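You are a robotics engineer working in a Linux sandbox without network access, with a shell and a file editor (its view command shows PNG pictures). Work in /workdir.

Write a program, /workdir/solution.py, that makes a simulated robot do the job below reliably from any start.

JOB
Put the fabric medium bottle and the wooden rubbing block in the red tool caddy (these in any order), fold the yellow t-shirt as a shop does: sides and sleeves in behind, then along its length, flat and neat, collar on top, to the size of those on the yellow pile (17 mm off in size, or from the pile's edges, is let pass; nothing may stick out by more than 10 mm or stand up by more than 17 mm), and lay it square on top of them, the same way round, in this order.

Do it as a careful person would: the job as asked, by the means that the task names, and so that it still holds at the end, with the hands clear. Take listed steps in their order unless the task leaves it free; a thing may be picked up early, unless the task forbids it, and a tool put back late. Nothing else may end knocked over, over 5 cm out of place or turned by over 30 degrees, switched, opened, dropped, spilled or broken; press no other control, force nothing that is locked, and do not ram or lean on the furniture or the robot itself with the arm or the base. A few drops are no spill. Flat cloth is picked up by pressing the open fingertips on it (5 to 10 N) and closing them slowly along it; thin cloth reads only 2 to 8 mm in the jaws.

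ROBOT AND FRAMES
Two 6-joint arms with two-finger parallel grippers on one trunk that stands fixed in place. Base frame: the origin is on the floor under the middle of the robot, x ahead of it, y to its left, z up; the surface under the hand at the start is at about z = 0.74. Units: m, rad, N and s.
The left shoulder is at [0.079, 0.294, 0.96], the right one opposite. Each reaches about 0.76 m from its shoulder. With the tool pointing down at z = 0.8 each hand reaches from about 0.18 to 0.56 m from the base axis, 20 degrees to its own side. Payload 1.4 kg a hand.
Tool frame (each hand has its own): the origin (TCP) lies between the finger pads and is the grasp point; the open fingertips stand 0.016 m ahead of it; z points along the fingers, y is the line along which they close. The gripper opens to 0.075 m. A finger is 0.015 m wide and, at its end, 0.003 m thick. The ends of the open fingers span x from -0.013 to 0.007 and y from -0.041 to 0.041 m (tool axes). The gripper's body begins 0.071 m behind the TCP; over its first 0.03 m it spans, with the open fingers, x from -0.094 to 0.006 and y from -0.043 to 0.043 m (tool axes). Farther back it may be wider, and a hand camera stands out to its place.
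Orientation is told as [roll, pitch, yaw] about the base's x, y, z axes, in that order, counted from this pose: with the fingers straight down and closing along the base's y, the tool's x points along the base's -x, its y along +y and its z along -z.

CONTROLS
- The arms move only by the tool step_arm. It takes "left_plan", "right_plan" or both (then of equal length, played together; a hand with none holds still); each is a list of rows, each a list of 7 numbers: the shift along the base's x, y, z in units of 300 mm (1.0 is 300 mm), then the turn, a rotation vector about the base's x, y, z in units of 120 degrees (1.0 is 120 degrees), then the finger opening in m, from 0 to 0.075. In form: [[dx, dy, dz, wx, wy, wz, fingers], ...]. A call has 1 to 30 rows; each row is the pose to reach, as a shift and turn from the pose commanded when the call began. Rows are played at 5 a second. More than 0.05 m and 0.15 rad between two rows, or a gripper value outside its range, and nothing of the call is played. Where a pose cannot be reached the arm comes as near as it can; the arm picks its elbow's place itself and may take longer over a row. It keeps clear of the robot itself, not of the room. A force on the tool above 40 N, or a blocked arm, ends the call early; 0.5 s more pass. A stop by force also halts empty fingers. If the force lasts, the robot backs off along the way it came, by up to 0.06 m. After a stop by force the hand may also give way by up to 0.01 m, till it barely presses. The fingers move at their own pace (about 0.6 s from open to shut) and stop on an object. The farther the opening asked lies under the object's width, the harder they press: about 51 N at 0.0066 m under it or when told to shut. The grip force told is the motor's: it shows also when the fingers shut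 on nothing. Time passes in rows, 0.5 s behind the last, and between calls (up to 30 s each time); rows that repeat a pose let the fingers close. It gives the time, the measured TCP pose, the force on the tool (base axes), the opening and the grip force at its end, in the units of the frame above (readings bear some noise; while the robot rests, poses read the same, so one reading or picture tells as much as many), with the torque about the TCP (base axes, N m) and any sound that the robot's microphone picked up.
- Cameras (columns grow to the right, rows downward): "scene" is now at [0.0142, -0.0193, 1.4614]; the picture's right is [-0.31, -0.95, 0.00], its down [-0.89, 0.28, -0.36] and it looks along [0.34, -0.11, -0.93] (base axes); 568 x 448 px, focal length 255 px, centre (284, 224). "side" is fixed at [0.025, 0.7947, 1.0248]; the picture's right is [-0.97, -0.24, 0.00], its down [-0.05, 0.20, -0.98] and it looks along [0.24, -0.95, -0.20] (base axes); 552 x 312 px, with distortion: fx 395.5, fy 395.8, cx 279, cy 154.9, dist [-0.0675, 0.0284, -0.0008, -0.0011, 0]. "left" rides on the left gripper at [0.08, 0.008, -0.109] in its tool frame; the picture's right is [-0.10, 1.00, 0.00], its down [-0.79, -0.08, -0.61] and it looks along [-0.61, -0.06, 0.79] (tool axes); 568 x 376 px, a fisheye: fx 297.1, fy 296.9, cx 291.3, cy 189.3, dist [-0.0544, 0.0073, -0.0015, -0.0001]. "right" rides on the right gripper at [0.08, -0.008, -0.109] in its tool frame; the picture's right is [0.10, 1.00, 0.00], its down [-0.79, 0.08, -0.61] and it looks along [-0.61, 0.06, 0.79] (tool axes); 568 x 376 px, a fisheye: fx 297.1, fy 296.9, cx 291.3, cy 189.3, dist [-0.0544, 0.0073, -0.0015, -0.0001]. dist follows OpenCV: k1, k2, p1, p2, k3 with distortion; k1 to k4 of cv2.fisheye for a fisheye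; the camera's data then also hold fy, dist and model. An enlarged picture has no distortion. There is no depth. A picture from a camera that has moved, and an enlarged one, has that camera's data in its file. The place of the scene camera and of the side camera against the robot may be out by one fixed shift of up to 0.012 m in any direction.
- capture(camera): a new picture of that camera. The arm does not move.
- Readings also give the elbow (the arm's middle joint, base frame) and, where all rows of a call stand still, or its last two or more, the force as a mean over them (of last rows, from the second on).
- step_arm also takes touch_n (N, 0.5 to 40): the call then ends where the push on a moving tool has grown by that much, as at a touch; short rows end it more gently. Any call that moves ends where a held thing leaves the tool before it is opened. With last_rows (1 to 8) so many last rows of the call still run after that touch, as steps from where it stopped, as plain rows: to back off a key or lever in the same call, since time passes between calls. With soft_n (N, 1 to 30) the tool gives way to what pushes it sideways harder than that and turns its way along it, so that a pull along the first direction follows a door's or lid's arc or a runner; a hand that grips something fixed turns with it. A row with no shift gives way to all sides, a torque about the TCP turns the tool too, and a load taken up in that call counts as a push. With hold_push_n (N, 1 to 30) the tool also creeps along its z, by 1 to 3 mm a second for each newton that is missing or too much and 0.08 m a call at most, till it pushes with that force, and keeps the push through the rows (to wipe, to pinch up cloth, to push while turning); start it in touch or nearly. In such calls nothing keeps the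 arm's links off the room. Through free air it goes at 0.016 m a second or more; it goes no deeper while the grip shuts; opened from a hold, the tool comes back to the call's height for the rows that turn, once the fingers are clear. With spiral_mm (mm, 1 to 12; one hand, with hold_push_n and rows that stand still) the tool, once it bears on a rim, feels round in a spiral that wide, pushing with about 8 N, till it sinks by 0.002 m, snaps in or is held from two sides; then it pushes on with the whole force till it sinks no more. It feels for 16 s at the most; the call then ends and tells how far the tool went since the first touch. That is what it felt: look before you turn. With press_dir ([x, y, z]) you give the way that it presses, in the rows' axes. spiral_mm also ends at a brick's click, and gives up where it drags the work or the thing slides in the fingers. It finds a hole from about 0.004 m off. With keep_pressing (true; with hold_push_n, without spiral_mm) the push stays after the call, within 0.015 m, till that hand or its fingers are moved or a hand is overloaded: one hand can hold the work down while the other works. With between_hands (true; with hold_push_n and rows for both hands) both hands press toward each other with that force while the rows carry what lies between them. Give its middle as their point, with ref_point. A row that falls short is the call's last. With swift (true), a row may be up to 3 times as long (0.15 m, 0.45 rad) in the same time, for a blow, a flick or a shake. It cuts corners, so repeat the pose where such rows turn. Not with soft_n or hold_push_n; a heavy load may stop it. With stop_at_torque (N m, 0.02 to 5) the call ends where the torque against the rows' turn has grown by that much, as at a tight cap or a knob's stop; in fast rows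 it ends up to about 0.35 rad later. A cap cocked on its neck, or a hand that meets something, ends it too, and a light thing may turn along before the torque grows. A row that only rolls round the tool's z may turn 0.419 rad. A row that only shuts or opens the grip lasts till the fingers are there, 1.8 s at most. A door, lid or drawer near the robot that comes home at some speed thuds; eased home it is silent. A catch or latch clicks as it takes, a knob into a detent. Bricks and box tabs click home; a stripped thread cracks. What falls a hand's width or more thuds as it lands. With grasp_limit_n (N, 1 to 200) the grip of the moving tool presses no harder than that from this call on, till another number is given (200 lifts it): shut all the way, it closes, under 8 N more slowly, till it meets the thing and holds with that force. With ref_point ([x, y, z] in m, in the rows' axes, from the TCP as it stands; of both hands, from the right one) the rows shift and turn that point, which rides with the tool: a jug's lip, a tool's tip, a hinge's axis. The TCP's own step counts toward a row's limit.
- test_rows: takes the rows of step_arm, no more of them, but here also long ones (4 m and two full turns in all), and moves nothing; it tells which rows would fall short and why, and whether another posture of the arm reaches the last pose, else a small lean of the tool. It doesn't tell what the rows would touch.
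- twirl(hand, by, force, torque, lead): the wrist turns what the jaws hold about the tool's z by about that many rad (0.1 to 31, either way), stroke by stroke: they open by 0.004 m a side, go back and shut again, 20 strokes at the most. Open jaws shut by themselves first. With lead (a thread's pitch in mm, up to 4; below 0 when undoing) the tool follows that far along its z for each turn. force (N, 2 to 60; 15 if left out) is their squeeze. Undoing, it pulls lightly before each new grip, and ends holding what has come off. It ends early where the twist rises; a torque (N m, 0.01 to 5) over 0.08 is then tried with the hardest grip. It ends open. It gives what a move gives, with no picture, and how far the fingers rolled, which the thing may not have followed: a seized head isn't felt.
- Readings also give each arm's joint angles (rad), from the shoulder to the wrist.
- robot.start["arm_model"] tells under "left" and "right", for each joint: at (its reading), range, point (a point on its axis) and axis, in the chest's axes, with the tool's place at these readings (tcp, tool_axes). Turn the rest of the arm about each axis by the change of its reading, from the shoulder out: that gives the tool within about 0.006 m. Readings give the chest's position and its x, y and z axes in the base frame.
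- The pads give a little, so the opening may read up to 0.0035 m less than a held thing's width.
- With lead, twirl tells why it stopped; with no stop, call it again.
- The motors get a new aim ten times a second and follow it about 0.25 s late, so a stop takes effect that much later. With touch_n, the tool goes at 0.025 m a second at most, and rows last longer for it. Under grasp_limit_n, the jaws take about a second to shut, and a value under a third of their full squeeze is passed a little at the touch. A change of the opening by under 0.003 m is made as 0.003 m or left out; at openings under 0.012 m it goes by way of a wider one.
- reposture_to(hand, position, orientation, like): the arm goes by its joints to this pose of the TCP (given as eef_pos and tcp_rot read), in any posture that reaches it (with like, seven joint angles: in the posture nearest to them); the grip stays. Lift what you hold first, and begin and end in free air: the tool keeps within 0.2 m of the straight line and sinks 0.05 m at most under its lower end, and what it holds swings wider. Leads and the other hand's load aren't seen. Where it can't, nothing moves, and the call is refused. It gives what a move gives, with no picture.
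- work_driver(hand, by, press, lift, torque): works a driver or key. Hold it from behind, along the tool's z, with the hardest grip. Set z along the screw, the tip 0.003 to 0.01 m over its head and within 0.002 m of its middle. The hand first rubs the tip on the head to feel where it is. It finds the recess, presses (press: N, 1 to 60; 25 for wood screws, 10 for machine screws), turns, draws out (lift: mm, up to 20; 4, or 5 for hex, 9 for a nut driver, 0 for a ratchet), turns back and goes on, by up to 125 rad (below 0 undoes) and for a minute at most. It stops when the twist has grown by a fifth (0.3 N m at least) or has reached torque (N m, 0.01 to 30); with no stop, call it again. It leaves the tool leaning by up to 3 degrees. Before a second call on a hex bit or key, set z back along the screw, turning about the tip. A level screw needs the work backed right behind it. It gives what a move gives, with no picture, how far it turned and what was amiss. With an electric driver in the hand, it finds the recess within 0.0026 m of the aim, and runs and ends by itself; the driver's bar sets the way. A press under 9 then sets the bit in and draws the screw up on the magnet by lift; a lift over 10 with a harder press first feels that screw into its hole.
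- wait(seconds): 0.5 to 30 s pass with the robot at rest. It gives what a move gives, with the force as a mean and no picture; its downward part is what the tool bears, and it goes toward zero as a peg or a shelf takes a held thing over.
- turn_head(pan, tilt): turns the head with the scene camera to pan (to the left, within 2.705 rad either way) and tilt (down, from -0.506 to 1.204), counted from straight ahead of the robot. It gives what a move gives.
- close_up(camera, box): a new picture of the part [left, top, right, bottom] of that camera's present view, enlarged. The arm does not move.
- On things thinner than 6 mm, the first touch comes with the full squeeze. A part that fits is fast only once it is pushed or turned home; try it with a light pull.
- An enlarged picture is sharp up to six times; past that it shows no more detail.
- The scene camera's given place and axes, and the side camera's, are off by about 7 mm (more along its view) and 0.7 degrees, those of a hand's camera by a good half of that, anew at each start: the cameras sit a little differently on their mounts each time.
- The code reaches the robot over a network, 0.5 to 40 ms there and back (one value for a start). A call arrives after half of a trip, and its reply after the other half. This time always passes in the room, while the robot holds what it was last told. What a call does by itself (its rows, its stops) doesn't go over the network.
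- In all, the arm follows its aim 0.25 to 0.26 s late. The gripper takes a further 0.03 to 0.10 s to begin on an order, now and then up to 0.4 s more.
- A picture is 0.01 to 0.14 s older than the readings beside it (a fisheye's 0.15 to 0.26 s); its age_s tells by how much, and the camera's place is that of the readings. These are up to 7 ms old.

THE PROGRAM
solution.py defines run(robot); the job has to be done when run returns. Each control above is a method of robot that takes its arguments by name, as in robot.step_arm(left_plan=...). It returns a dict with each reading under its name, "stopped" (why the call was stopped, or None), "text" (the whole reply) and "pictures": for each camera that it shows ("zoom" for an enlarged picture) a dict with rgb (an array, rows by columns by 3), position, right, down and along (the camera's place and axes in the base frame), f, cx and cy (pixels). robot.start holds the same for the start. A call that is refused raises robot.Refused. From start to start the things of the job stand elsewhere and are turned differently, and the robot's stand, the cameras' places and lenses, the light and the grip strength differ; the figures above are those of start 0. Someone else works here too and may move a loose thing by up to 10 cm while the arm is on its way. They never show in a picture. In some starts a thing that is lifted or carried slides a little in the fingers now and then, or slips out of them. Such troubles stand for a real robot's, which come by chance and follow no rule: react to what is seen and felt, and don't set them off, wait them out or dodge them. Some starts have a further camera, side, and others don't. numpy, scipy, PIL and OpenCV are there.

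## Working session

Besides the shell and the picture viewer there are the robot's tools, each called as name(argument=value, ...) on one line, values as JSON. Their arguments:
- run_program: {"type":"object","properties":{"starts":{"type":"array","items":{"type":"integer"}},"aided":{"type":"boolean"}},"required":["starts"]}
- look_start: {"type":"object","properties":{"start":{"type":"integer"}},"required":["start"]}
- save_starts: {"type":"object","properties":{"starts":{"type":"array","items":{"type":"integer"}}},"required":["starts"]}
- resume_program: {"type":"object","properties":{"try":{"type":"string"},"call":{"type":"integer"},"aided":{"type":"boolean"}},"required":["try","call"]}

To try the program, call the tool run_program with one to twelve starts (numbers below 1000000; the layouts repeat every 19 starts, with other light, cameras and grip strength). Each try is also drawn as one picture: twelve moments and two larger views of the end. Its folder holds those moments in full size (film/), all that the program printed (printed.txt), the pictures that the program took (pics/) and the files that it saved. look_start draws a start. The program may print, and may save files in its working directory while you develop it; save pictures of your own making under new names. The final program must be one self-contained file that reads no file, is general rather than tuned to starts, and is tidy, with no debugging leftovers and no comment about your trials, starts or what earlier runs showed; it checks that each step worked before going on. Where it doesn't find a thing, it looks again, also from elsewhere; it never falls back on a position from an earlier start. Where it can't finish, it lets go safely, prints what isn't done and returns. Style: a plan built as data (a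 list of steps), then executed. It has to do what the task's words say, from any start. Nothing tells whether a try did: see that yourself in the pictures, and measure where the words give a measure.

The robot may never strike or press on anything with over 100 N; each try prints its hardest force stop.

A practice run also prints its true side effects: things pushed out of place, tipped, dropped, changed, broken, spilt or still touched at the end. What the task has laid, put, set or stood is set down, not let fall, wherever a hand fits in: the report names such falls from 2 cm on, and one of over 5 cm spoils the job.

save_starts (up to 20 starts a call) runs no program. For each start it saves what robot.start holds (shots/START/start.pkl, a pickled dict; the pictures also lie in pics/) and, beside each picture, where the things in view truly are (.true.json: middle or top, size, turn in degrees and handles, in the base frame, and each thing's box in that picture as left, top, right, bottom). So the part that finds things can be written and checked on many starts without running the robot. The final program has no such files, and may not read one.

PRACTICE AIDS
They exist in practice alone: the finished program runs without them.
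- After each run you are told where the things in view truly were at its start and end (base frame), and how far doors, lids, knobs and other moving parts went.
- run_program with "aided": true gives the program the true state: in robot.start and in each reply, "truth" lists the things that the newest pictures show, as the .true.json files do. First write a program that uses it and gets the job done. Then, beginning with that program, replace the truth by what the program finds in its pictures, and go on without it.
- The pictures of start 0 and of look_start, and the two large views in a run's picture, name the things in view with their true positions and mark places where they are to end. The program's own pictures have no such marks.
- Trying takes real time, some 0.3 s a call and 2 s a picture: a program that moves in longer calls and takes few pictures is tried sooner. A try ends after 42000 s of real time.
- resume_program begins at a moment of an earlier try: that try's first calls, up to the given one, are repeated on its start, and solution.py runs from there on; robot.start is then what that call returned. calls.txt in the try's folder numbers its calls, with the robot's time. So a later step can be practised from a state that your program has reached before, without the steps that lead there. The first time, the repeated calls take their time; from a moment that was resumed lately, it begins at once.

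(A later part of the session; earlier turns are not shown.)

```bash
cd /workdir; cat src/f_fold.py src/g_run.py
```

```text
# ---------------------------------------------------------------- cloth

PINCH_OPENING, PINCH_PUSH = 0.045, 5
FOUR_PLIES, BOTH_PLIES, ONE_PLY = 0.003, 0.0023, 0.0013
RIDGE, HOVER = 0.018, 0.062
# The way of the opening fingers as (outward, up, opening).
RELEASE = [(0.008, 0.0, 0.024), (0.016, 0.03, 0.024)]


def touching_height(pose):
    """How high the fingertips' middle is when their lowest corner is on the cloth."""
    return CLOTH_Z + np.abs(np.sin(np.radians(pose.lean[1:]))) @ [0.01, pose.opening / 2]


def pinch_pose(job, hand, point, yaw, pitch, **limits):
    pose = Pose(raised(point, CLOTH_Z + 0.005), np.array([yaw, pitch, 0]), PINCH_OPENING)
    return job.arms.posture(hand, pose, PINCH_CHANGES, **limits)


def press_on(job, poses, lags):
    """Sets the open fingertips on the cloth, level, and learns the arms' error in height from the touch."""
    arms = job.arms
    job.approach({hand: pose.shifted(0.04 * UP - lags[hand]) for hand, pose in poses.items()})
    arms.play([{hand: arms.levelled(hand, pose).shifted(0.01 * UP - lags[hand]) for hand, pose in poses.items()}], pace=0.02)
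    if arms.touch_down(poses, PINCH_PUSH):
        for hand, pose in poses.items():
            arms.correct(hand, np.clip(touching_height(pose) - arms.measured(hand).tip[2], -0.02, 0.02) * UP)


def pinch(job, places, outline, least=BOTH_PLIES, along=np.zeros(3)):
    """Presses the open fingertips on the cloth and closes them along it.

    places gives each hand's (point, yaw, pitch); outline is cloth for the hands' cameras to go by.
    In the direction `along` both hands have to miss their points alike.
    """
    arms, misses = job.arms, {}
    poses = {hand: pinch_pose(job, hand, *place) or pinch_pose(job, hand, *place, slack=0.012)
             for hand, place in places.items()}
    if None in poses.values():
        raise Trouble("the shirt is out of reach")
    lags = job.home_in({hand: pose.shifted(HOVER * UP) for hand, pose in poses.items()}, outline)
    for attempt in range(4):
        for _ in range(4):
            press_on(job, poses, lags)
            for hand, pose in poses.items():
                if along.any():
                    job.sight(hand, outline)
                misses[hand] = LEVEL @ (arms.measured(hand).tip - pose.tip)
            print("misses", misses)
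            if all(np.linalg.norm(misses[hand]) < 0.007 for hand in poses) and np.ptp(np.dot(list(misses.values()), along)) < 0.0015:
                break
            others = [misses[hand] @ along * along for hand in misses if hand not in poses]
            lags = {hand: lags[hand] + misses[hand] - sum(others) for hand in poses}
            arms.play([{hand: arms.aim[hand].shifted(0.03 * UP) for hand in poses}])
        else:
            press_on(job, poses, lags)
        arms.grip(poses, 0.0, hold_push_n=PINCH_PUSH, **DOWNWARD)
        poses = {hand: pose.opened(pose.opening + 0.005) for hand, pose in poses.items()
                 if not (least if attempt < 2 else ONE_PLY) <= arms.width(hand) < 0.016}
        if not poses:
            return
        arms.play([{hand: arms.aim[hand].shifted(rise * UP).opened(pose.opening) for hand, pose in poses.items()}
                   for rise in (0.01, 0.04)])
    raise Trouble("the fingers get no hold on the shirt")


def carry_cloth(job, ways, pace):
    if not job.arms.move(ways, pace):
        raise Trouble("an arm was stopped while it carried the shirt")
    if min(map(job.arms.width, ways)) < 0.001:
        raise Trouble("the shirt slipped out of the fingers")


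def let_go(job, hands, outward, way=RELEASE):
    """Opens the fingers so that they wipe the pinched ridge outward, and takes the hands away."""
    arms, outward = job.arms, raised(outward, 0.0)
    arms.move({hand: [arms.aim[hand].shifted(out * outward + up * UP).opened(opening) for out, up, opening in way]
               for hand in hands}, pace=0.016)
    arms.park(hands, rise=0.06)


# ---------------------------------------------------------------- the sides

HEM_POINT, SHOULDER_POINT, SIDE_POINT = np.array([(0.028, 0.092), (0.392, 0.092), (0.13, 0.135)])
HEM_RANGE, STRIP_ANGLE, STRIP_Y = (0.245, 0.303), -5.0, -0.04
TAUT = 0.012
# The way of the held line as (distance to the right of where it ends, height): hanging free, down to
# the right so that the right side lies face down, and back over it so that the left side goes under.
ZIGZAG = [(-0.06, 0.355)] * 4 + [(0.025, 0.316), (0.158, 0.236), (0.235, 0.172),
                                 (0.196, 0.172), (0.1, 0.055), (0.06, 0.026), (RIDGE, 0.012)]
# For each hand: how much farther it goes before it turns back, and how it leans as it does.
TURNING, TRAILING = {"left": 0.008, "right": 0.024}, {"left": -30, "right": 0}


def locate_shirt(job, guess, outline):
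    for _ in range(2):
        view = job.look(shirt_box(guess))
        fit = fit_outline(view, guess, outline)
        if fit:
            return fit[0], chart(view, shirt_box(fit[0]), CLOTH_Z)
        guess = guess_shirt(job.look_round()) or guess
    raise Trouble("the shirt does not lie flat where it can be seen")


def hem_in_reach(job):
    """Whether the left hand can pinch the hem with its fingers square to the fold line, and with some reach to spare."""
    pose = pinch_pose(job, "left", job.shirt.at(HEM_POINT) + (0, -0.006), job.shirt.angle, 0)
    return pose is not None and abs(pose.lean[0] - job.shirt.angle) < 15


def shoulder_in_reach(job):
    pose = pinch_pose(job, "right", job.shirt.at(SHOULDER_POINT), job.shirt.angle, 25, slack=0.035)
    return pose is not None and pose.lean[1] < 34


def pinch_and_draw(job, point, in_reach, beyond=0.0):
    """Pinches the flat shirt with the left hand and draws it, away from its middle, till it is in reach."""
    arms = job.arms
    shirt, outline = locate_shirt(job, job.shirt, SHIRT_OUTLINE)
    pinch(job, {"left": (shirt.at(point), shirt.angle, 0)}, outline)
    way = normed(point - SHIRT_MIDDLE)
    for pull in np.arange(0, 0.16, 0.005):
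        job.shirt = shirt.shifted(pull * way)
        if job.shirt.origin[0] < 0.212 or in_reach(job):
            break
    job.shirt = job.shirt.shifted(beyond * way)
    left = Pose(arms.measured("left").tip + raised(job.shirt.origin - shirt.origin, 0.008),
                np.array([*arms.aim["left"].lean[:2], -10]), 0.0)
    right = pinch_pose(job, "right", job.shirt.at(SHOULDER_POINT), shirt.angle, 25)
    carry_cloth(job, {"left": [arms.posture("left", left, other=right, margin=0.025) or left]}, 0.02)


def take_hem(job):
    """Pinches the left fold line at the hem. A shirt that lies too far to the right is first drawn by its side."""
    if not hem_in_reach(job):
        pinch_and_draw(job, SIDE_POINT, hem_in_reach, beyond=0.015)
        let_go(job, ["left"], job.shirt.axes[1])
    pinch_and_draw(job, HEM_POINT, shoulder_in_reach)


def take_shoulder(job):
    job.shirt, outline = locate_shirt(job, job.shirt, SHIRT_OUTLINE[SHIRT_OUTLINE[:, 0] > 0.24])
    pinch(job, {"right": (job.shirt.at(SHOULDER_POINT), job.shirt.angle, 25)}, outline)


def fold_sides(job):
    """Lifts the shirt by the held line and lays it down in a zigzag, which puts both sides in behind."""
    arms = job.arms
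    crease = Frame(np.array([np.clip(job.table_edge + 0.02, *HEM_RANGE), STRIP_Y]), STRIP_ANGLE)
    held = {hand: arms.measured(hand) for hand in HANDS}
    line = held["right"].tip - held["left"].tip
    ways = {}
    for hand, u in (("left", -TAUT / 2), ("right", np.linalg.norm(line) + TAUT / 2)):
        lean = np.array([arms.aim[hand].lean[0] + crease.angle - heading(line), arms.aim[hand].lean[1], 0])
        ways[hand] = [replace(arms.aim[hand], tip=held[hand].tip + 0.04 * UP)]
        ways[hand] += [Pose(raised(crease.at((HEM_POINT[0] + u, -aside - TURNING[hand] * (aside > 0.19))), CLOTH_Z + height),
                            lean, 0.0) for aside, height in ZIGZAG]
        ways[hand][-3:] = [replace(pose, lean=lean + (0, 0, TRAILING[hand])) for pose in ways[hand][-3:]]
    carry_cloth(job, {hand: way[:5] for hand, way in ways.items()}, pace=0.025)
    carry_cloth(job, {hand: way[5:8] for hand, way in ways.items()}, pace=0.025)
    carry_cloth(job, {hand: way[8:] for hand, way in ways.items()}, pace=0.025)
    across = raised(crease.axes[1], 0.0)
    arms.settle({hand: way[-1] for hand, way in ways.items()}, keep=np.outer(across, across))
    let_go(job, HANDS, crease.axes[1])
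    job.shirt = crease.shifted((SHIRT_LENGTH, -FOLDED_WIDTH / 2))
    job.hook("strip")


# ---------------------------------------------------------------- the partly folded shirt

# From here on the shirt's frame has its origin on the middle line, level with the collar's tips.
STRIP_THICKNESS, PACKET_THICKNESS = 0.011, 0.026


def see_folded(job, length, z):
    """A view of the partly folded shirt, and the points that it covers at height z."""
    middle = job.shirt.shifted((-length / 2, 0))
    for box in (box_round(middle.at(CORNERS * [length, FOLDED_WIDTH]), 0.06), TABLE_AREA):
        view = job.look(box)
        patches = cloth_patches(view, box, [z], length / 10)
        if patches:
            return view, min(patches, key=lambda patch: np.linalg.norm(patch.mean(0) - middle.origin))
    raise Trouble("the shirt is not in view")


def folded_edges(view, points, thickness):
    """The edges in space of the partly folded shirt: its rim half way up, its print on top."""
    inside, outline = cKDTree(points[::7]), []
    for part, inner in ((0.4, False), (1.0, True)):
        edges = chart(view, box_round(points, 0.02), CLOTH_Z + part * thickness)
        cover = inside.query_ball_point(edges[:, :2], 0.01, return_length=True)
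        outline.append(edges[(cover > 0) & ((cover > 36) == inner)])
    return np.vstack(outline)


def find_marks(job, view, points, floor, thickness):
    """The middles of the collar and of the print of the partly folded shirt."""
    oval = next(find_prints(view, box_round(points, 0.0), floor + thickness), None)
    if oval is None:
        raise Trouble("the shirt does not lie face up")
    guess = Frame(oval.origin, job.shirt.angle).shifted(-PRINT_FROM_COLLAR)
    return np.array([find_collar(view, guess, floor + 0.003), oval.origin])


def frame_through(marks, points):
    """The frame in which two points lie at two marks, the first of them exactly."""
    return Frame(points[0], heading(points[0] - points[1]) - heading(marks[0] - marks[1])).shifted(-marks[0])


def side_line(frame, points, side):
    """A frame along the left (1) or right (-1) edge of the shirt with its sides folded in."""
    u, v = frame.local(points).T
    stations = np.arange(0.05 - SHIRT_LENGTH, -0.055, 0.01)
    edge = [side * np.max(side * v[abs(u - station) < 0.002], initial=-1.0) for station in stations]
    slope, offset = np.polyfit(stations, edge, 1)
    return Frame(frame.at((0, offset)), frame.angle + np.degrees(np.arctan(slope)))


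def measure_strip(job):
    """Sets the frame of the shirt with its sides folded in, and the places of its marks. Returns its width and edges."""
    view, points = see_folded(job, SHIRT_LENGTH, CLOTH_Z + 0.4 * STRIP_THICKNESS)
    marks = find_marks(job, view, points, CLOTH_Z, STRIP_THICKNESS)
    job.shirt = Frame(marks[0], job.shirt.angle)
    for _ in range(2):
        left, right = (side_line(job.shirt, points, side) for side in (1, -1))
        job.shirt = Frame((left.origin + right.origin) / 2, (left.angle + right.angle) / 2)
    job.marks = job.shirt.local(marks)
    middle = (-SHIRT_LENGTH / 2, 0)
    return np.linalg.norm(left.at(middle) - right.at(middle)), folded_edges(view, points, STRIP_THICKNESS)


def measure_packet(job):
    """Sets the frame, the length and the edges of the folded shirt."""
    view, points = see_folded(job, FOLDED_LENGTH, CLOTH_Z + 0.4 * PACKET_THICKNESS)
    job.shirt = frame_through(job.marks, find_marks(job, view, points, CLOTH_Z, PACKET_THICKNESS))
    u, v = job.shirt.local(points).T
    job.packet_length = -np.mean([u[abs(v - side * PINCH_ASIDE) < 0.008].min(initial=0.0) for side in (1, -1)])
    job.packet_edges = folded_edges(view, points, PACKET_THICKNESS)


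# ---------------------------------------------------------------- the length

# How far the last fold lies from the collar's tips, and each pinch from the middle line.
FOLD_FROM_COLLAR, PINCH_ASIDE = 0.225, 0.06
# How the hands are held across the shirt, as (yaw, pitch): leaning apart, with their bodies side by side.
CROSS_LEANS = {"left": (-98, 38), "right": (78, 36)}
# The way of the held fold as (distance from its farthest or nearest place, height): up and on, which draws the hem
# after it, then back over the hem half. It stays low, so that the sides and sleeves stay in.
RISING = [(-0.03, 0.065), (0.0, 0.1)]
TUCKING = [(0.075, 0.1), (0.037, 0.06), (0.012, 0.03), (0.0, 0.018)]
FOLD_RANGE, FOLD_ADVANCE = (0.262, 0.525), 0.06


def pinch_across(job, u, outline, least):
    """Pinches the folded shirt near both its sides. Returns where in its frame each hand holds it."""
    pinch(job, {hand: (job.shirt.at((u, side * PINCH_ASIDE)), *CROSS_LEANS[hand]) for hand, side in SIDES.items()},
          outline, least=least, along=raised(job.shirt.axes[0], 0.0))
    return {hand: job.shirt.local(job.arms.measured(hand).tip) for hand in HANDS}


def held_pose(hand, point, z, tilt=0):
    """A pose of a hand that holds the shirt across; a tilt swings its fingertips toward the collar."""
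    return Pose(raised(point, z), np.array([*CROSS_LEANS[hand], SIDES[hand] * tilt]), 0.0)


def fold_length(job):
    """Lifts the middle of the shirt and lays the collar half over the hem half, whose end is left curled under."""
    width, outline = measure_strip(job)
    print("width", width, job.shirt, job.marks)
    held = pinch_across(job, -FOLD_FROM_COLLAR, outline, FOUR_PLIES)
    print("held", held)
    fold = job.shirt.shifted((-FOLD_FROM_COLLAR, 0))
    nearest = max(FOLD_RANGE[0], job.table_edge - 0.005) - fold.origin[0]
    farthest = np.clip(FOLD_RANGE[1] - fold.origin[0], 0.0, FOLD_ADVANCE)
    way = [(0.0, 0.03)] + [(max(farthest + u, 0.0), height) for u, height in RISING] + [(nearest + u, height) for u, height in TUCKING]
    carry_cloth(job, {hand: [held_pose(hand, fold.at((u, held[hand][1] + 0.002 * side)), CLOTH_Z + height) for u, height in way]
                      for hand, side in SIDES.items()}, 0.03)
    job.hook("top")
    job.shirt = job.shirt.shifted((nearest - RIDGE, 0))
    let_go(job, HANDS, -fold.axes[0])
    job.hook("folded")


# ---------------------------------------------------------------- sliding

PILE_SPOTS, PILE_PRESS = [(0, 0), (-0.03, 0.015), (-0.05, 0.03)], 12
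PACKET_SPOTS, PACKET_PRESS = [(-0.125, 0), (-0.138, 0), (-0.15, 0)], 5
WORKING_ANGLE, WORKING_GAP = -3.0, 0.02


def press_poses(job, frames, spots, z):
    """The right hand's poses on one spot of a thing as it goes through some frames, with the fingertips side by side."""
    for spot, yaw, pitch in itertools.product(spots, (0, -10, 10, -20, 20), sorted(range(-20, 42, 4), key=abs)):
        poses = [Pose(raised(frame.at(spot), z), np.array([frame.angle + yaw, pitch, 0]), 0.075) for frame in frames]
        if all(job.arms.allows("right", pose.tip, pose.lean)[0] for pose in poses):
            return poses
    raise Trouble("a shirt is out of reach")


def slide(job, poses, force):
    """Presses the fingertips on what lies at the first pose and slides it through the others."""
    arms, start = job.arms, poses[0]
    arms.move({"right": [start.shifted(0.08 * UP), start.shifted(0.035 * UP)]})
    arms.play([{"right": arms.levelled("right", start).shifted(0.012 * UP)}])
    if arms.touch_down(["right"], force):
        offset, twist = arms.measured("right").tip - start.tip, arms.aim["right"].lean - start.lean
        for end in poses[1:]:
            for _ in range(2 if end is poses[-1] else 1):
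                miss = LEVEL @ (end.tip + offset - arms.measured("right").tip)
                if np.linalg.norm(miss) > 0.004:
                    arms.play([{"right": Pose(arms.aim["right"].tip + miss, end.lean + twist, end.opening)}], pace=0.02,
                              hold_push_n=force, **DOWNWARD)
    eased = replace(arms.aim["right"], tip=raised(arms.measured("right").tip, arms.aim["right"].tip[2]))
    arms.play([{"right": eased}, {"right": eased.shifted(0.05 * UP)}], pace=0.015)
    arms.park(["right"], rise=0.04)


def working_place(job):
    """Where the pile is put for the shirt to be laid on it: within reach of both hands, a hand's room from the caddy."""
    y = min(-0.09, job.arms.obstacles["caddy"][0][1] - FOLDED_WIDTH / 2 - 0.085)
    return Frame(np.array([max(0.35, job.table_edge + 0.06), y]), WORKING_ANGLE)


def push_shirt_out(job):
    """Slides the folded shirt outward, to make room for the pile between it and the robot."""
    measure_packet(job)
    for _ in range(3):
        goal = working_place(job).shifted((FOLDED_LENGTH / 2 + WORKING_GAP + job.packet_length, 0))
        slide(job, press_poses(job, [job.shirt, goal], PACKET_SPOTS, CLOTH_Z + 0.012), PACKET_PRESS)
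        job.shirt = goal
        measure_packet(job)
        job.hook("pushed")
        if np.linalg.norm(job.shirt.origin - goal.origin) < 0.02 and abs(job.shirt.angle - goal.angle) < 6:
            return
    raise Trouble("the shirt does not slide")


def fetch_pile(job):
    """Slides the pile in line with the shirt, behind its fold."""
    job.pile_home = see_pile(job, job.pile.origin)
    job.set_pile(job.pile_home, PILE_Z)
    goal = job.shirt.shifted((-job.packet_length - WORKING_GAP - FOLDED_LENGTH / 2, 0))
    for _ in range(4):
        beside = [goal.shifted((0, -0.22))] if goal.local(job.pile.origin)[1] < -0.25 else []
        slide(job, press_poses(job, [job.pile, *beside, goal], PILE_SPOTS, PILE_Z + 0.003), PILE_PRESS)
        job.set_pile(see_pile(job, goal.origin), PILE_Z)
        if np.linalg.norm(job.pile.origin - goal.origin) < 0.014 and abs(job.pile.angle - goal.angle) < 6:
            return
    raise Trouble("the pile does not come within reach of both hands")


# ---------------------------------------------------------------- onto the pile

# How far from the fold it is pinched, and how far the fold ends up behind the hands.
FOLD_PINCH, FOLD_OVERRUN = 0.026, 0.02
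# The way of the held fold as (distance short of its end, height over the pile, tilt of the hands), in stretches. The
# first runs so high that the shirt's ends climb the pile's edge without pushing it along; the others steer the collar.
DRAWING = [[(0.21, 0.045, 15), (0.17, 0.068, 15), (0.085, 0.068, 15), (0.05, 0.055, 5)], [(0.022, 0.035, 0)], [(0.0, 0.016, 0)]]
MOST_STEER = 6.0
# The way of the opening fingers that lays the pinched fold over, as (outward, up, opening).
SMOOTHING = [(0.012, 0.0, 0.03), (0.02, 0.01, 0.03), (0.034, 0.004, 0.03), (0.042, -0.004, 0.03), (0.042, 0.03, 0.03)]


def pile_view(job):
    return job.look(box_round(job.pile.origin, 0.19))


def near_end(job):
    """The edges of the pile's near end, which stay in view while the shirt is drawn on, in the pile's frame."""
    edges = chart(pile_view(job), box_round(job.pile.origin, 0.16), PILE_Z - 0.007)
    outline = np.column_stack([job.pile.local(edges), edges[:, 2], edges[:, 3:] @ job.pile.axes.T])
    return outline[(outline[:, 0] < -0.075) & (abs(outline[:, 1]) < 0.11)]


def collar_aside(job, pile_end, short):
    """Looks where the pile is now, and returns how far to the left of its place on it the held shirt's collar is."""
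    view = pile_view(job)
    fit = fit_outline(view, job.pile, pile_end, least=60)
    job.set_pile(fit[0] if fit else job.pile, PILE_Z)
    goal = job.pile.shifted(job.marks[0] + (job.packet_length / 2 + short, 0))
    collar = find_neck(view, goal.shifted((0.012, 0)), PILE_Z + 0.012)
    print("LAY", job.pile, collar is not None and goal.local(collar))
    return 0.0 if collar is None else goal.local(collar)[1]


def lay_on_pile(job):
    """Takes the folded shirt by its fold and draws it up onto the pile, which pulls both its halves straight."""
    length, pile_end = job.packet_length, near_end(job)
    held = pinch_across(job, FOLD_PINCH - length, np.vstack([job.packet_edges, job.pile.place(PILE_OUTLINE)]), BOTH_PLIES)
    print("held", held)
    ways, steer = {hand: [held_pose(hand, job.shirt.at(held[hand]), CLOTH_Z + 0.035)] for hand in HANDS}, 0.0
    for stretch in DRAWING:
        for short, height, tilt in stretch:
            fold = Frame(job.pile.at((FOLD_OVERRUN - length / 2 + short, 0)), job.pile.angle + steer)
            for hand, side in SIDES.items():
                ways[hand].append(held_pose(hand, fold.at((0, held[hand][1] + 0.002 * side)), PILE_Z + height, tilt))
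        carry_cloth(job, ways, 0.02)
        ways = {hand: [] for hand in HANDS}
        steer = np.clip(steer - 0.8 * np.degrees(collar_aside(job, pile_end, short) / length), -MOST_STEER, MOST_STEER)
        print("LAY steer", steer)
        job.hook("over")
    let_go(job, HANDS, -job.pile.axes[0], SMOOTHING)
    job.set_pile(job.pile, PILE_Z + PACKET_THICKNESS)
    job.hook("done")


# ---------------------------------------------------------------- the pile's way back

# How the hand is held against the pile's left foot, as (yaw, pitch), so that only the fingertips touch.
PUSH_LEANS = [(90, -12), (90, -20), (-90, 44), (90, -6), (90, 0)]
PUSH_GAP, PUSH_DOWN, PUSH_HEIGHT, PUSH_SPOT = 0.014, 4, 0.008, (0.003, FOLDED_WIDTH / 2 + 0.01)
# The sharpest turn that a pushed pile follows, in radians a metre.
SHARPEST_TURN = 3.5


def course(pile, goal):
    """The frames of one stroke toward goal. A pushed pile goes square to its side, so it is steered like a cart."""
    distance = -pile.local(goal.origin)[1]
    length = distance if distance < 0.17 else min(0.24, distance - 0.09)
    bearing = heading(goal.origin - pile.origin) + 90
    arrival = goal.angle + np.clip(bearing - goal.angle, -5, 5)
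    frames, count = [pile], max(2, int(length / 0.02))
    for _ in range(count):
        aside, ahead = frames[-1].local(goal.origin) * (1, -1)
        ahead = max(ahead, 0.06)
        turn = np.clip(6 * aside / ahead ** 2 - 2 * np.radians(arrival - frames[-1].angle) / ahead, -SHARPEST_TURN, SHARPEST_TURN)
        frames.append(Frame(frames[-1].at((0, -length / count)), frames[-1].angle + np.degrees(turn * length / count)))
    return frames


def stroke(job, frames, lean):
    """The right hand's poses, as far as it reaches, for pushing the pile through some frames, and where the pile then is."""
    pile, poses = job.pile, []
    frames = [pile.shifted((0, PUSH_GAP)), *frames]
    for frame in frames:
        job.set_pile(frame if poses else pile, job.pile_top)
        pose = Pose(raised(frame.at(PUSH_SPOT), TABLE_Z + 0.01), np.array([frame.angle + lean[0], lean[1], 0]), 0.075)
        if not job.arms.allows("right", pose.tip, pose.lean, slack=0.016)[0]:
            break
        poses.append(pose)
    job.set_pile(pile, job.pile_top)
    return poses, frames[len(poses) - 1]


def push_pile(job, goal):
    """Slides the pile toward goal with the fingertips against its foot, just clear of the table."""
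    arms = job.arms
    poses, end = max((stroke(job, course(job.pile, goal), lean) for lean in PUSH_LEANS), key=lambda found: len(found[0]))
    if len(poses) < 3:
        raise Trouble("the hand does not get beside the pile")
    arms.move({"right": [poses[0].shifted(0.11 * UP)]})
    arms.settle({"right": poses[0]}, keep=LEVEL)
    arms.play([{"right": replace(arms.aim["right"], tip=raised(arms.aim["right"].tip, TABLE_Z + 0.02))}], pace=0.02)
    if arms.touch_down(["right"], PUSH_DOWN) and arms.measured("right").tip[2] < TABLE_Z + 0.03:
        level = arms.measured("right").tip[2] + PUSH_HEIGHT - poses[0].tip[2]
        if arms.play([{"right": pose.shifted(level * UP)} for pose in poses]):
            arms.settle({"right": poses[-1]}, keep=LEVEL)
        job.set_pile(end, job.pile_top)
        arms.play([{"right": arms.aim["right"].shifted(raised(0.025 * end.axes[1], 0.012))}])
    arms.park(["right"], rise=0.1)


def return_pile(job):
    """Slides the pile back to its place, following it by the print of the shirt that now lies on top."""
    home, job.shirt = job.pile_home, None
    marker, _ = see_print(job, job.pile.origin, job.pile_top)
    slip, twist = marker.local(job.pile.origin), job.pile.angle - marker.angle
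    for _ in range(6):
        push_pile(job, home)
        marker, _ = see_print(job, job.pile.origin, job.pile_top)
        job.set_pile(Frame(marker.at(slip), marker.angle + twist), job.pile_top)
        print("PILE", job.pile, home)
        job.hook("home")
        if job.pile.local(home.origin)[1] > -0.018:
            break
    if np.linalg.norm(job.pile.origin - home.origin) > 0.045 or abs(job.pile.angle - home.angle) > 25:
        raise Trouble("the pile is not back in its place")

# ---------------------------------------------------------------- the plan

PLAN = [
    ("look over the table", survey),
    ("put the bottle in the caddy", put_in_caddy, BOTTLE),
    ("put the block in the caddy", put_in_caddy, BLOCK),
    ("take the shirt by the hem", take_hem),
    ("take the shirt by the shoulder", take_shoulder),
    ("fold the sides and sleeves in behind", fold_sides),
    ("fold the shirt along its length", fold_length),
    ("slide the shirt outward", push_shirt_out),
    ("draw the pile within reach of both hands", fetch_pile),
    ("lay the shirt on the pile", lay_on_pile),
    ("slide the pile back to its place", return_pile),
]


def run(robot):
    job = Job(robot)
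    for number, (name, action, *arguments) in enumerate(PLAN):
        try:
            action(job, *arguments)
        except (Trouble, robot.Refused) as trouble:
            print(f"Stopped: {trouble}. Not done: " + "; ".join(step[0] for step in PLAN[number:]) + ".")
            return
    print("Done.")
```

```bash
cd /workdir; cat solution.py; echo ------; cat dev/harness.py; echo ------; cat dev/build.sh dev/ed.py; echo -----; cat dev/dry.py; echo -----; cat dev/dry_stubs.py; nproc; free -g
```

```text
import sys; sys.path.insert(0,'/workdir/dev')
from harness import *
def side(spy,pts):
    if 'sv' not in spy.__dict__:
        try: spy.sv=M.View(spy.capture(camera='side')['pictures']['side'])
        except spy.Refused: spy.sv=None
    if spy.sv is None: return
    px=spy.sv.project(np.array(pts)); lo=np.maximum(px.min(0),0).astype(int); hi=np.minimum(px.max(0),(552,312)).astype(int)
    spy.close_up(camera='side',box=[*lo.tolist(),*hi.tolist()])
def hook(job,tag):
    spy=job.robot; log('HOOK',tag)
    if tag=='strip': side(spy,[(.2,-.04,.72),(.75,-.04,.72),(.2,-.2,.85)])
    elif tag=='top':
        x,y=job.arms.aim['left'].tip[:2]
        side(spy,[(x-.06,y+.05,.73),(x+.28,y+.05,.73),(x-.06,y-.15,.86),(x+.28,y-.15,.86)])
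    else:
        x,y=job.pile.origin if tag in('laid','done','home','over') else job.shirt.at((-.115,0))
        d=.28 if tag=='over' else .16
        side(spy,[(x-.16,y+.1,.73),(x+d,y+.1,.73),(x-.16,y-.1,.88),(x+d,y-.1,.88)])
        if tag in('done',): job.look((x-.17,x+.17,y-.17,y+.17))
    spy.wait(seconds=.5); truth(spy,tag)
M.Job.hook=hook
if START in (12,28):
    M.RISING=[(-0.03,0.08),(0.0,0.13)]; M.TUCKING=[(0.1,0.13),(0.05,0.08),(0.02,0.04),(0.0,0.018)]
def run(robot):
    drive(robot)
------
"""dev wrapper: logs every call, pickles the job after each step, can resume."""
import sys,os,re,time,pickle,builtins,traceback,shutil,inspect
import numpy as np
sys.path.insert(0,'/workdir')
shutil.copy('/workdir/main.py','main_used.py')
import main as M
np.set_printoptions(precision=4,suppress=True,linewidth=200)
LOG=open('log.txt','a',buffering=1)
def log(*a): builtins.print(*a,file=LOG)
M.print=log
START=int(re.findall(r'start(\d+)',os.getcwd())[0])
class Spy:
    def __init__(s,robot): s.r=robot; s.Refused=robot.Refused; s.start=robot.start; s.n=0; s.t0=time.time(); s.job=None; s.T={}; s.pend=None; s.note(robot.start)
    def note(s,r):
        for t in r.get('truth') or []:
            n=t['name']
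            if 'folded' in n: n='pile' if t['centre'][2]>0.76 else 'pile0'
            s.T[n]=t
    def flush(s):
        if s.pend:
            tag,hs,r=s.pend; s.pend=None; a=s.job.arms
            for h in hs:
                m=a.measured(h)
                log(f"{tag} {h[0].upper()} p={m.tip} e={np.round((m.tip-a.aim[h].tip)*1000).astype(int)} lean={np.round(m.lean).astype(int)} F={r[h+'_wrist_force']} w={r[h+'_width']} g={r[h+'_gripper_force']}")
            extra=[t for t in r['text'].split('\n') if not t.startswith(('clock','left_','right_','chest','head')) and 'joints allow' not in t and not t.startswith('stops so far')]
            if extra or r['stopped']: log('    !',r['stopped'],extra)
    def __getattr__(s,name):
        f=getattr(s.r,name)
        def g(**kw):
            s.flush()
            r=f(**kw); s.n+=1; s.note(r)
            st=[x.function for x in inspect.stack(0) if x.filename.endswith('main.py') and x.function not in('play','<genexpr>','<dictcomp>')]
            tag=f"#{s.n} t={r.get('clock')} rt={time.time()-s.t0:.0f} {'<'.join(st[:2])}"
            if name=='step_arm':
                hs=[h for h in M.HANDS if h+'_plan' in kw]; s.pend=(tag+f" n={len(kw[hs[0]+'_plan'])}",hs,r)
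            elif name=='test_rows':
                if 'fall short' in r['text']: log(tag,'TEST',r['text'][:300])
            else: log(tag,name,kw)
            return r
        return g
def wrap(name):
    f=getattr(M,name)
    def g(*a,**k):
        r=f(*a,**k)
        d=r
        if name=='measure_packet': d=(a[0].shirt,round(a[0].packet_length,4))
        if name=='register': d=((r.motion*[1000,1000,1000,57,57,57]).round(1),r.matched)
        log('   >',name,d); return r
    setattr(M,name,g)
for n in 'register see_pile find_caddy measure_packet measure_shirt look_for hover_over'.split():
    if hasattr(M,n): wrap(n)
def truth(spy,tag=''):
    for k in('yellow t-shirt','pile','pile0'):
        if k in spy.T: log('TRUTH',tag,k,{a:b for a,b in spy.T[k].items() if a not in('name','box','size','foot_top_z')})
def drive(robot,steps=None,resume=None,after=None):
    spy=Spy(robot); job=M.Job(spy); spy.job=job
    if resume:
        d=pickle.load(open(resume,'rb')); spy.n=d.pop('n'); job.__dict__.update(d); job.robot=spy; job.arms.robot=spy
    for k,(name,action,*args) in enumerate(M.PLAN):
        if steps is not None and k not in steps: continue
        log('=====',k,name)
        try: action(job,*args)
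        except Exception as e:
            spy.flush(); log('FAILED',traceback.format_exc()); print('FAILED at',k,repr(e))
            try:
                job.arms.grip(M.HANDS,0.03); job.arms.park(); job.look((0.17,0.75,-0.5,0.2)); truth(spy)
            except Exception: log(traceback.format_exc())
            return job
        spy.flush(); log('errors',{h:np.r_[e[:3]*1000,np.degrees(e[3:])].round(1) for h,e in job.arms.errors.items()}); truth(spy,'(last seen)')
        job.robot=job.arms.robot=None
        pickle.dump(dict(job.__dict__,n=spy.n),open(f'state{k}.pkl','wb')); job.robot=job.arms.robot=spy
        log('saved',k,'at call',spy.n)
        if after: after(k,job,spy)
    return job
------
#!/bin/sh
cd /workdir && cat src/[a-z]_*.py > main.py && python3 -c "import main"
import re
def sub(f,a,b,n=1):
    s=open(f).read(); assert s.count(a)>=1,(f,a); 
    if n==1: assert s.count(a)==1,(f,a,s.count(a))
    open(f,'w').write(s.replace(a,b))
def between(f,a,b,new):
    s=open(f).read(); i=s.index(a); j=s.index(b,i) if b else len(s)
    open(f,'w').write(s[:i]+new+s[j:])
-----
"""kinematic dry run of the cloth steps with vision stubbed"""
import sys,pickle,time; sys.path[:0]=['/workdir/dev','/workdir']
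import numpy as np, main as M
from main import *
np.set_printoptions(precision=3,suppress=True,linewidth=190)
XY=[(.193,-.14),(.243,-.19),(.293,-.29),(.193,-.19),(.343,-.14),(.193,-.19),(.243,-.14),(.293,-.19),(.293,-.24),(.343,-.19),(.243,-.19),(.243,-.24),(.193,-.24),(.343,-.14),(.293,-.29),(.243,-.24),(.293,-.14),(.193,-.24),(.193,-.09)]
P=[(.338,-.506,10),(.424,-.567,-5),(.425,-.682,3),(.321,-.572,14),(.444,-.469,-2),(.379,-.571,-4),(.395,-.537,-5),(.44,-.583,-4),(.416,-.618,8),(.498,-.587,1),(.368,-.542,-5),(.406,-.611,10),(.345,-.611,5),(.501,-.533,5),(.483,-.669,-10),(.394,-.614,-16),(.391,-.537,-1),(.324,-.644,5),(.404,-.485,-1)]
LAY={k:XY[k]+P[k] for k in range(19)}; LAY[98]=(.343,-.24,.51,-.64,8); LAY[99]=(.293,-.29,.49,-.69,-12)
V='-v' in sys.argv; Q='-q' in sys.argv
class Mock:
    class Refused(Exception): pass
    def __init__(s):
        s.start=pickle.load(open('/workdir/shots/0/start.pkl','rb')); s.st=dict(s.start,stopped=None,text=''); s.t=0; s.reset()
    def reset(s): s.stat=dict(slackL=9,slackR=9,gap=9,room=9,turn=0)
    def pose(s,h):
        turn=Rotation.from_euler('xyz',s.st[h+'_tcp_rot']).as_matrix()@FINGERS_DOWN
        return np.array(s.st[h+'_eef_pos'])+turn@TCP_TO_TIP,turn
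    def test_rows(s,**k): return {'text':'every row is in reach'}
    def reposture_to(s,hand,position,orientation,like):
        s.st[hand+'_eef_pos']=np.array(position); s.st[hand+'_tcp_rot']=np.array(orientation); s.cmd.pop(hand,None); return dict(s.st)
    cmd={}
    def step_arm(s,**kw):
        hs=[h for h in HANDS if h+'_plan' in kw]; base={h:(np.array(s.st[h+'_eef_pos'])-s.cmd.pop(h,0)*UP,Rotation.from_euler('xyz',s.st[h+'_tcp_rot'])) for h in hs}
        n=len(kw[hs[0]+'_plan'])
        for i in range(n):
            for h in hs:
                r=kw[h+'_plan'][i]; p=base[h][0]+np.array(r[:3])*.3; R=Rotation.from_rotvec(np.array(r[3:6])*np.radians(120))*base[h][1]
                prev=np.array(kw[h+'_plan'][i-1]) if i else np.zeros(7)
                assert np.linalg.norm(np.array(r[:3])-prev[:3])*.3<.05,(h,i)
                turn=(R*Rotation.from_euler('xyz',s.st[h+'_tcp_rot']).inv()).magnitude(); assert turn<.15,turn
                s.st[h+'_eef_pos']=p; s.st[h+'_tcp_rot']=R.as_euler('xyz'); s.st[h+'_width']=max(r[6],.003); s.st[h+'_wrist_force']=[0,0,12]
                if 'hold_push_n' in kw: s.st[h+'_eef_pos']=p+((job.pile_top+.003 if action.__name__ in('fetch_pile',) else .7475)-s.pose(h)[0][2])*UP; s.cmd[h]=.006
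            sh={h:arm_shape(h,s.pose(h)[0],s.pose(h)[1][None]) for h in HANDS}
            gap=(np.linalg.norm(sh['left'][0][0][:,None]-sh['right'][0][0],axis=2)-ARM_ROOM-ARM_ROOM[:,None]).min()
            room=min((np.linalg.norm((q:=sh[h][0][0][-len(PART_ROOM):])-np.clip(q,lo,hi),axis=1)-PART_ROOM).min() for h in HANDS for nm,(lo,hi) in [*job.arms.obstacles.items(),('p',PLATFORM)] if nm!='pile')
            for k,v in dict(slackL=sh['left'][1][0],slackR=sh['right'][1][0],gap=gap,room=room).items(): s.stat[k]=min(s.stat[k],round(float(v),3))
            if V and (i%3==2 or i==n-1 or min(sh[h][1][0] for h in hs)<.005):
                job.arms.reading=s.st; print('   ',*[f"{h[0]} {job.arms.measured(h).tip} {job.arms.measured(h).lean.round()} {s.st[h+'_width']:.3f}" for h in hs],round(gap,3),round(room,3),[round(float(sh[h][1][0]),3) for h in hs])
        s.t+=n*.2+.5; return dict(s.st)
M.print=lambda *a:None
exec(open('/workdir/dev/dry_stubs.py').read())
for k in [int(a) for a in sys.argv[1:] if a[0]!='-'] or LAY:
    x0,yc,px,py,pa=LAY[k]; m=Mock(); job=Job(m); job.arms.park(rise=0)
    job.shirt=Frame(np.array([x0,yc]),0.); job.table_edge=x0-.045; job.pile_home=Frame(np.array([px,py]),pa); job.set_pile(job.pile_home,PILE_Z)
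    job.arms.obstacles['wall']=((-1,-2,0),(2,yc-.542,2)); job.avoid('caddy',np.array([x0+.155,yc+.385])+CORNERS*CADDY_SIZE,.78)
    job.avoid('bottle',np.array([x0+.105,yc+.393])+CORNERS*.024,.844)
    job.sight=lambda *a:None; job.hook=lambda *a:None
    print('==',k,LAY[k])
    for name,action,*a in PLAN[3:]:
        m.reset(); t0=m.t; c0=time.process_time()
        if V: print(name)
        try: action(job,*a)
        except Trouble as e: print('  TROUBLE',name,e); break
        st=m.stat
        if not Q or min(st['slackL'],st['slackR'])<.012 or st['gap']<-.005 or st['room']<-.003:
            print(f'  {action.__name__:15s} t={m.t-t0:.0f} cpu={time.process_time()-c0:.1f}',m.stat,*([job.pile.origin,round(job.pile.angle)] if 'pile' in action.__name__ else [job.arms.aim[h].tip for h in HANDS]+[job.arms.aim[h].lean.round() for h in HANDS] if 'take' in action.__name__ else []))
-----
E0=np.zeros((0,5))
M.locate_shirt=lambda job,g,o:(g,None); M.see_pile=lambda job,near:Frame(near,job.pile.angle if np.allclose(near,job.pile.origin) else job.shirt.angle)
def ms(job): job.marks=np.array([(0,0),(-.174,.017)]); return .184,E0
def mp(job): job.packet_length=.23; job.packet_edges=E0
M.measure_strip=ms; M.measure_packet=mp; M.near_end=lambda job:E0; M.pile_view=lambda job:None; M.fit_outline=lambda *a,**k:None
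M.find_neck=lambda view,g,z:g.origin
def sp(job,near,z):
    if '-p' in sys.argv: print('      pile',job.pile.origin,round(job.pile.angle),job.arms.aim['right'].lean)
    return job.pile,None
M.see_print=sp
Job.look=lambda job,box:None
2
               total        used        free      shared  buff/cache   available
Mem:               3           0           3           0           0           3
Swap:              0           0           0
```

```bash
cd /workdir; W=420 dev/lg.sh 036 12 5 | head -40; cat dev/lg.sh; ls runs | tail -20
```

```text
===== 5 fold the sides and sleeves in behind
#101 t=107.6 move<carry_cloth n=25 L p=[ 0.2328 -0.0951 0.8931] e=[0 0 0] lean=[ -2 -7 -12] F=[1.1, -1.5, -3.4] w=0.0029 g=58.2
#101 t=107.6 move<carry_cloth n=25 R p=[ 0.5978 -0.1027 0.9071] e=[0 0 0] lean=[-3 31 5] F=[6.5, 2.1, 0.4] w=0.0048 g=8.7
 ! None ['left hand out of reach, approached as far as the arm can: row 8 (row 8: the arm would meet the other arm; short by 0.016 m and 0.035 rad)']
 ~~~~~~^^^^^^^^^^^
 ~~~~~~~~~~~^^^^^^^^^^^^^^^^^^^^^^^^^^^^^^^^^^^^^^^^^^^^^^^^^^^^^^^^^^^^^^^^
main.Trouble: an arm was stopped while it carried the shirt

#102 t=108.9 grip n=1 L p=[ 0.2326 -0.0936 0.8936] e=[0 1 0] lean=[ -2 -7 -12] F=[-0.6, -1.1, -2.4] w=0.0299 g=0.1
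#102 t=108.9 grip n=1 R p=[ 0.5978 -0.1027 0.9066] e=[0 0 0] lean=[-3 31 5] F=[-5.8, -3.1, -2.5] w=0.0298 g=0.1
#104 t=113.0 move<park n=17 L p=[0.3739 0.4209 1.1161] e=[-6 1 -4] lean=[17 58 0] F=[-1.4, -0.8, -1.6] w=0.0449 g=0.0
#104 t=113.0 move<park n=17 R p=[ 0.4226 -0.4168 1.2776] e=[ 3 3 -2] lean=[-16 80 1] F=[0.0, 0.1, -1.5] w=0.0447 g=0.1
#105 t=113.8 park reposture_to {'hand': 'left', 'position': [0.36414510190945415, 0.4183662819378867, 1.1409584116024856], 'orientation': [-2.7755575615628914e-17, -1.0471975511965974, 0.26179938779914946], 'like': [-0.429, -0.424, 0.0, 1.82, 0.738, 1.456, -0.073]}
#106 t=114.5 park reposture_to {'hand': 'right', 'position': [0.41083417358224167, -0.4085654625852132, 1.2775065396052856], 'orientation': [1.942890293094024e-16, -1.3962634015954636, -0.2617993877991496], 'like': [-0.304, -0.321, 0.0, 1.496, 0.569, 1.525, 0.014]}
#107 look close_up
TRUTH yellow t-shirt {'centre': [0.458, -0.132, 0.75], 'corners': [[0.23, -0.237, 0.744], [0.56, -0.329, 0.742], [0.64, -0.071, 0.777], [0.241, -0.043, 0.752]], 'top_z': 0.785, 'own_corners': [[0.239, -0.071, 0.742], [0.23, -0.237, 0.744], [0.571, -0.322, 0.741], [0.572, -0.065, 0.741]], 'lies_open': 0.58, 'neck': [0.635, -0.115, 0.747]}
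TRUTH pile {'centre': [0.345, -0.611, 0.771], 'yaw': -85.0, 'tilt': 0}
#!/bin/sh
# lg.sh RUN START FROMSTEP [TOSTEP]
awk -v a=$3 -v b=${4:-99} '/^=====/{k=$2} k>=a&&k<=b' /workdir/runs/$1_start$2/log.txt | grep -v "None ..stops so far\|^saved\|^  File\|^    [a-z^]\|Traceback\|TRUTH.*pile0" | sed -e 's/rt=[0-9]* //' -e 's/array//g' -e 's/t=None //' -e "s/ {'camera.*//" -e 's/\[".*//' -e 's/  */ /g' | cut -c1-${W:-150}
032_start10
033_start10
034_start10
034_start12
034_start18
034_start2
034_start4
034_start9
035_start10
035_start12
035_start18
035_start2
035_start4
035_start7
036_start10
036_start12
036_start28
036_start4
036_start40
036_start7
```

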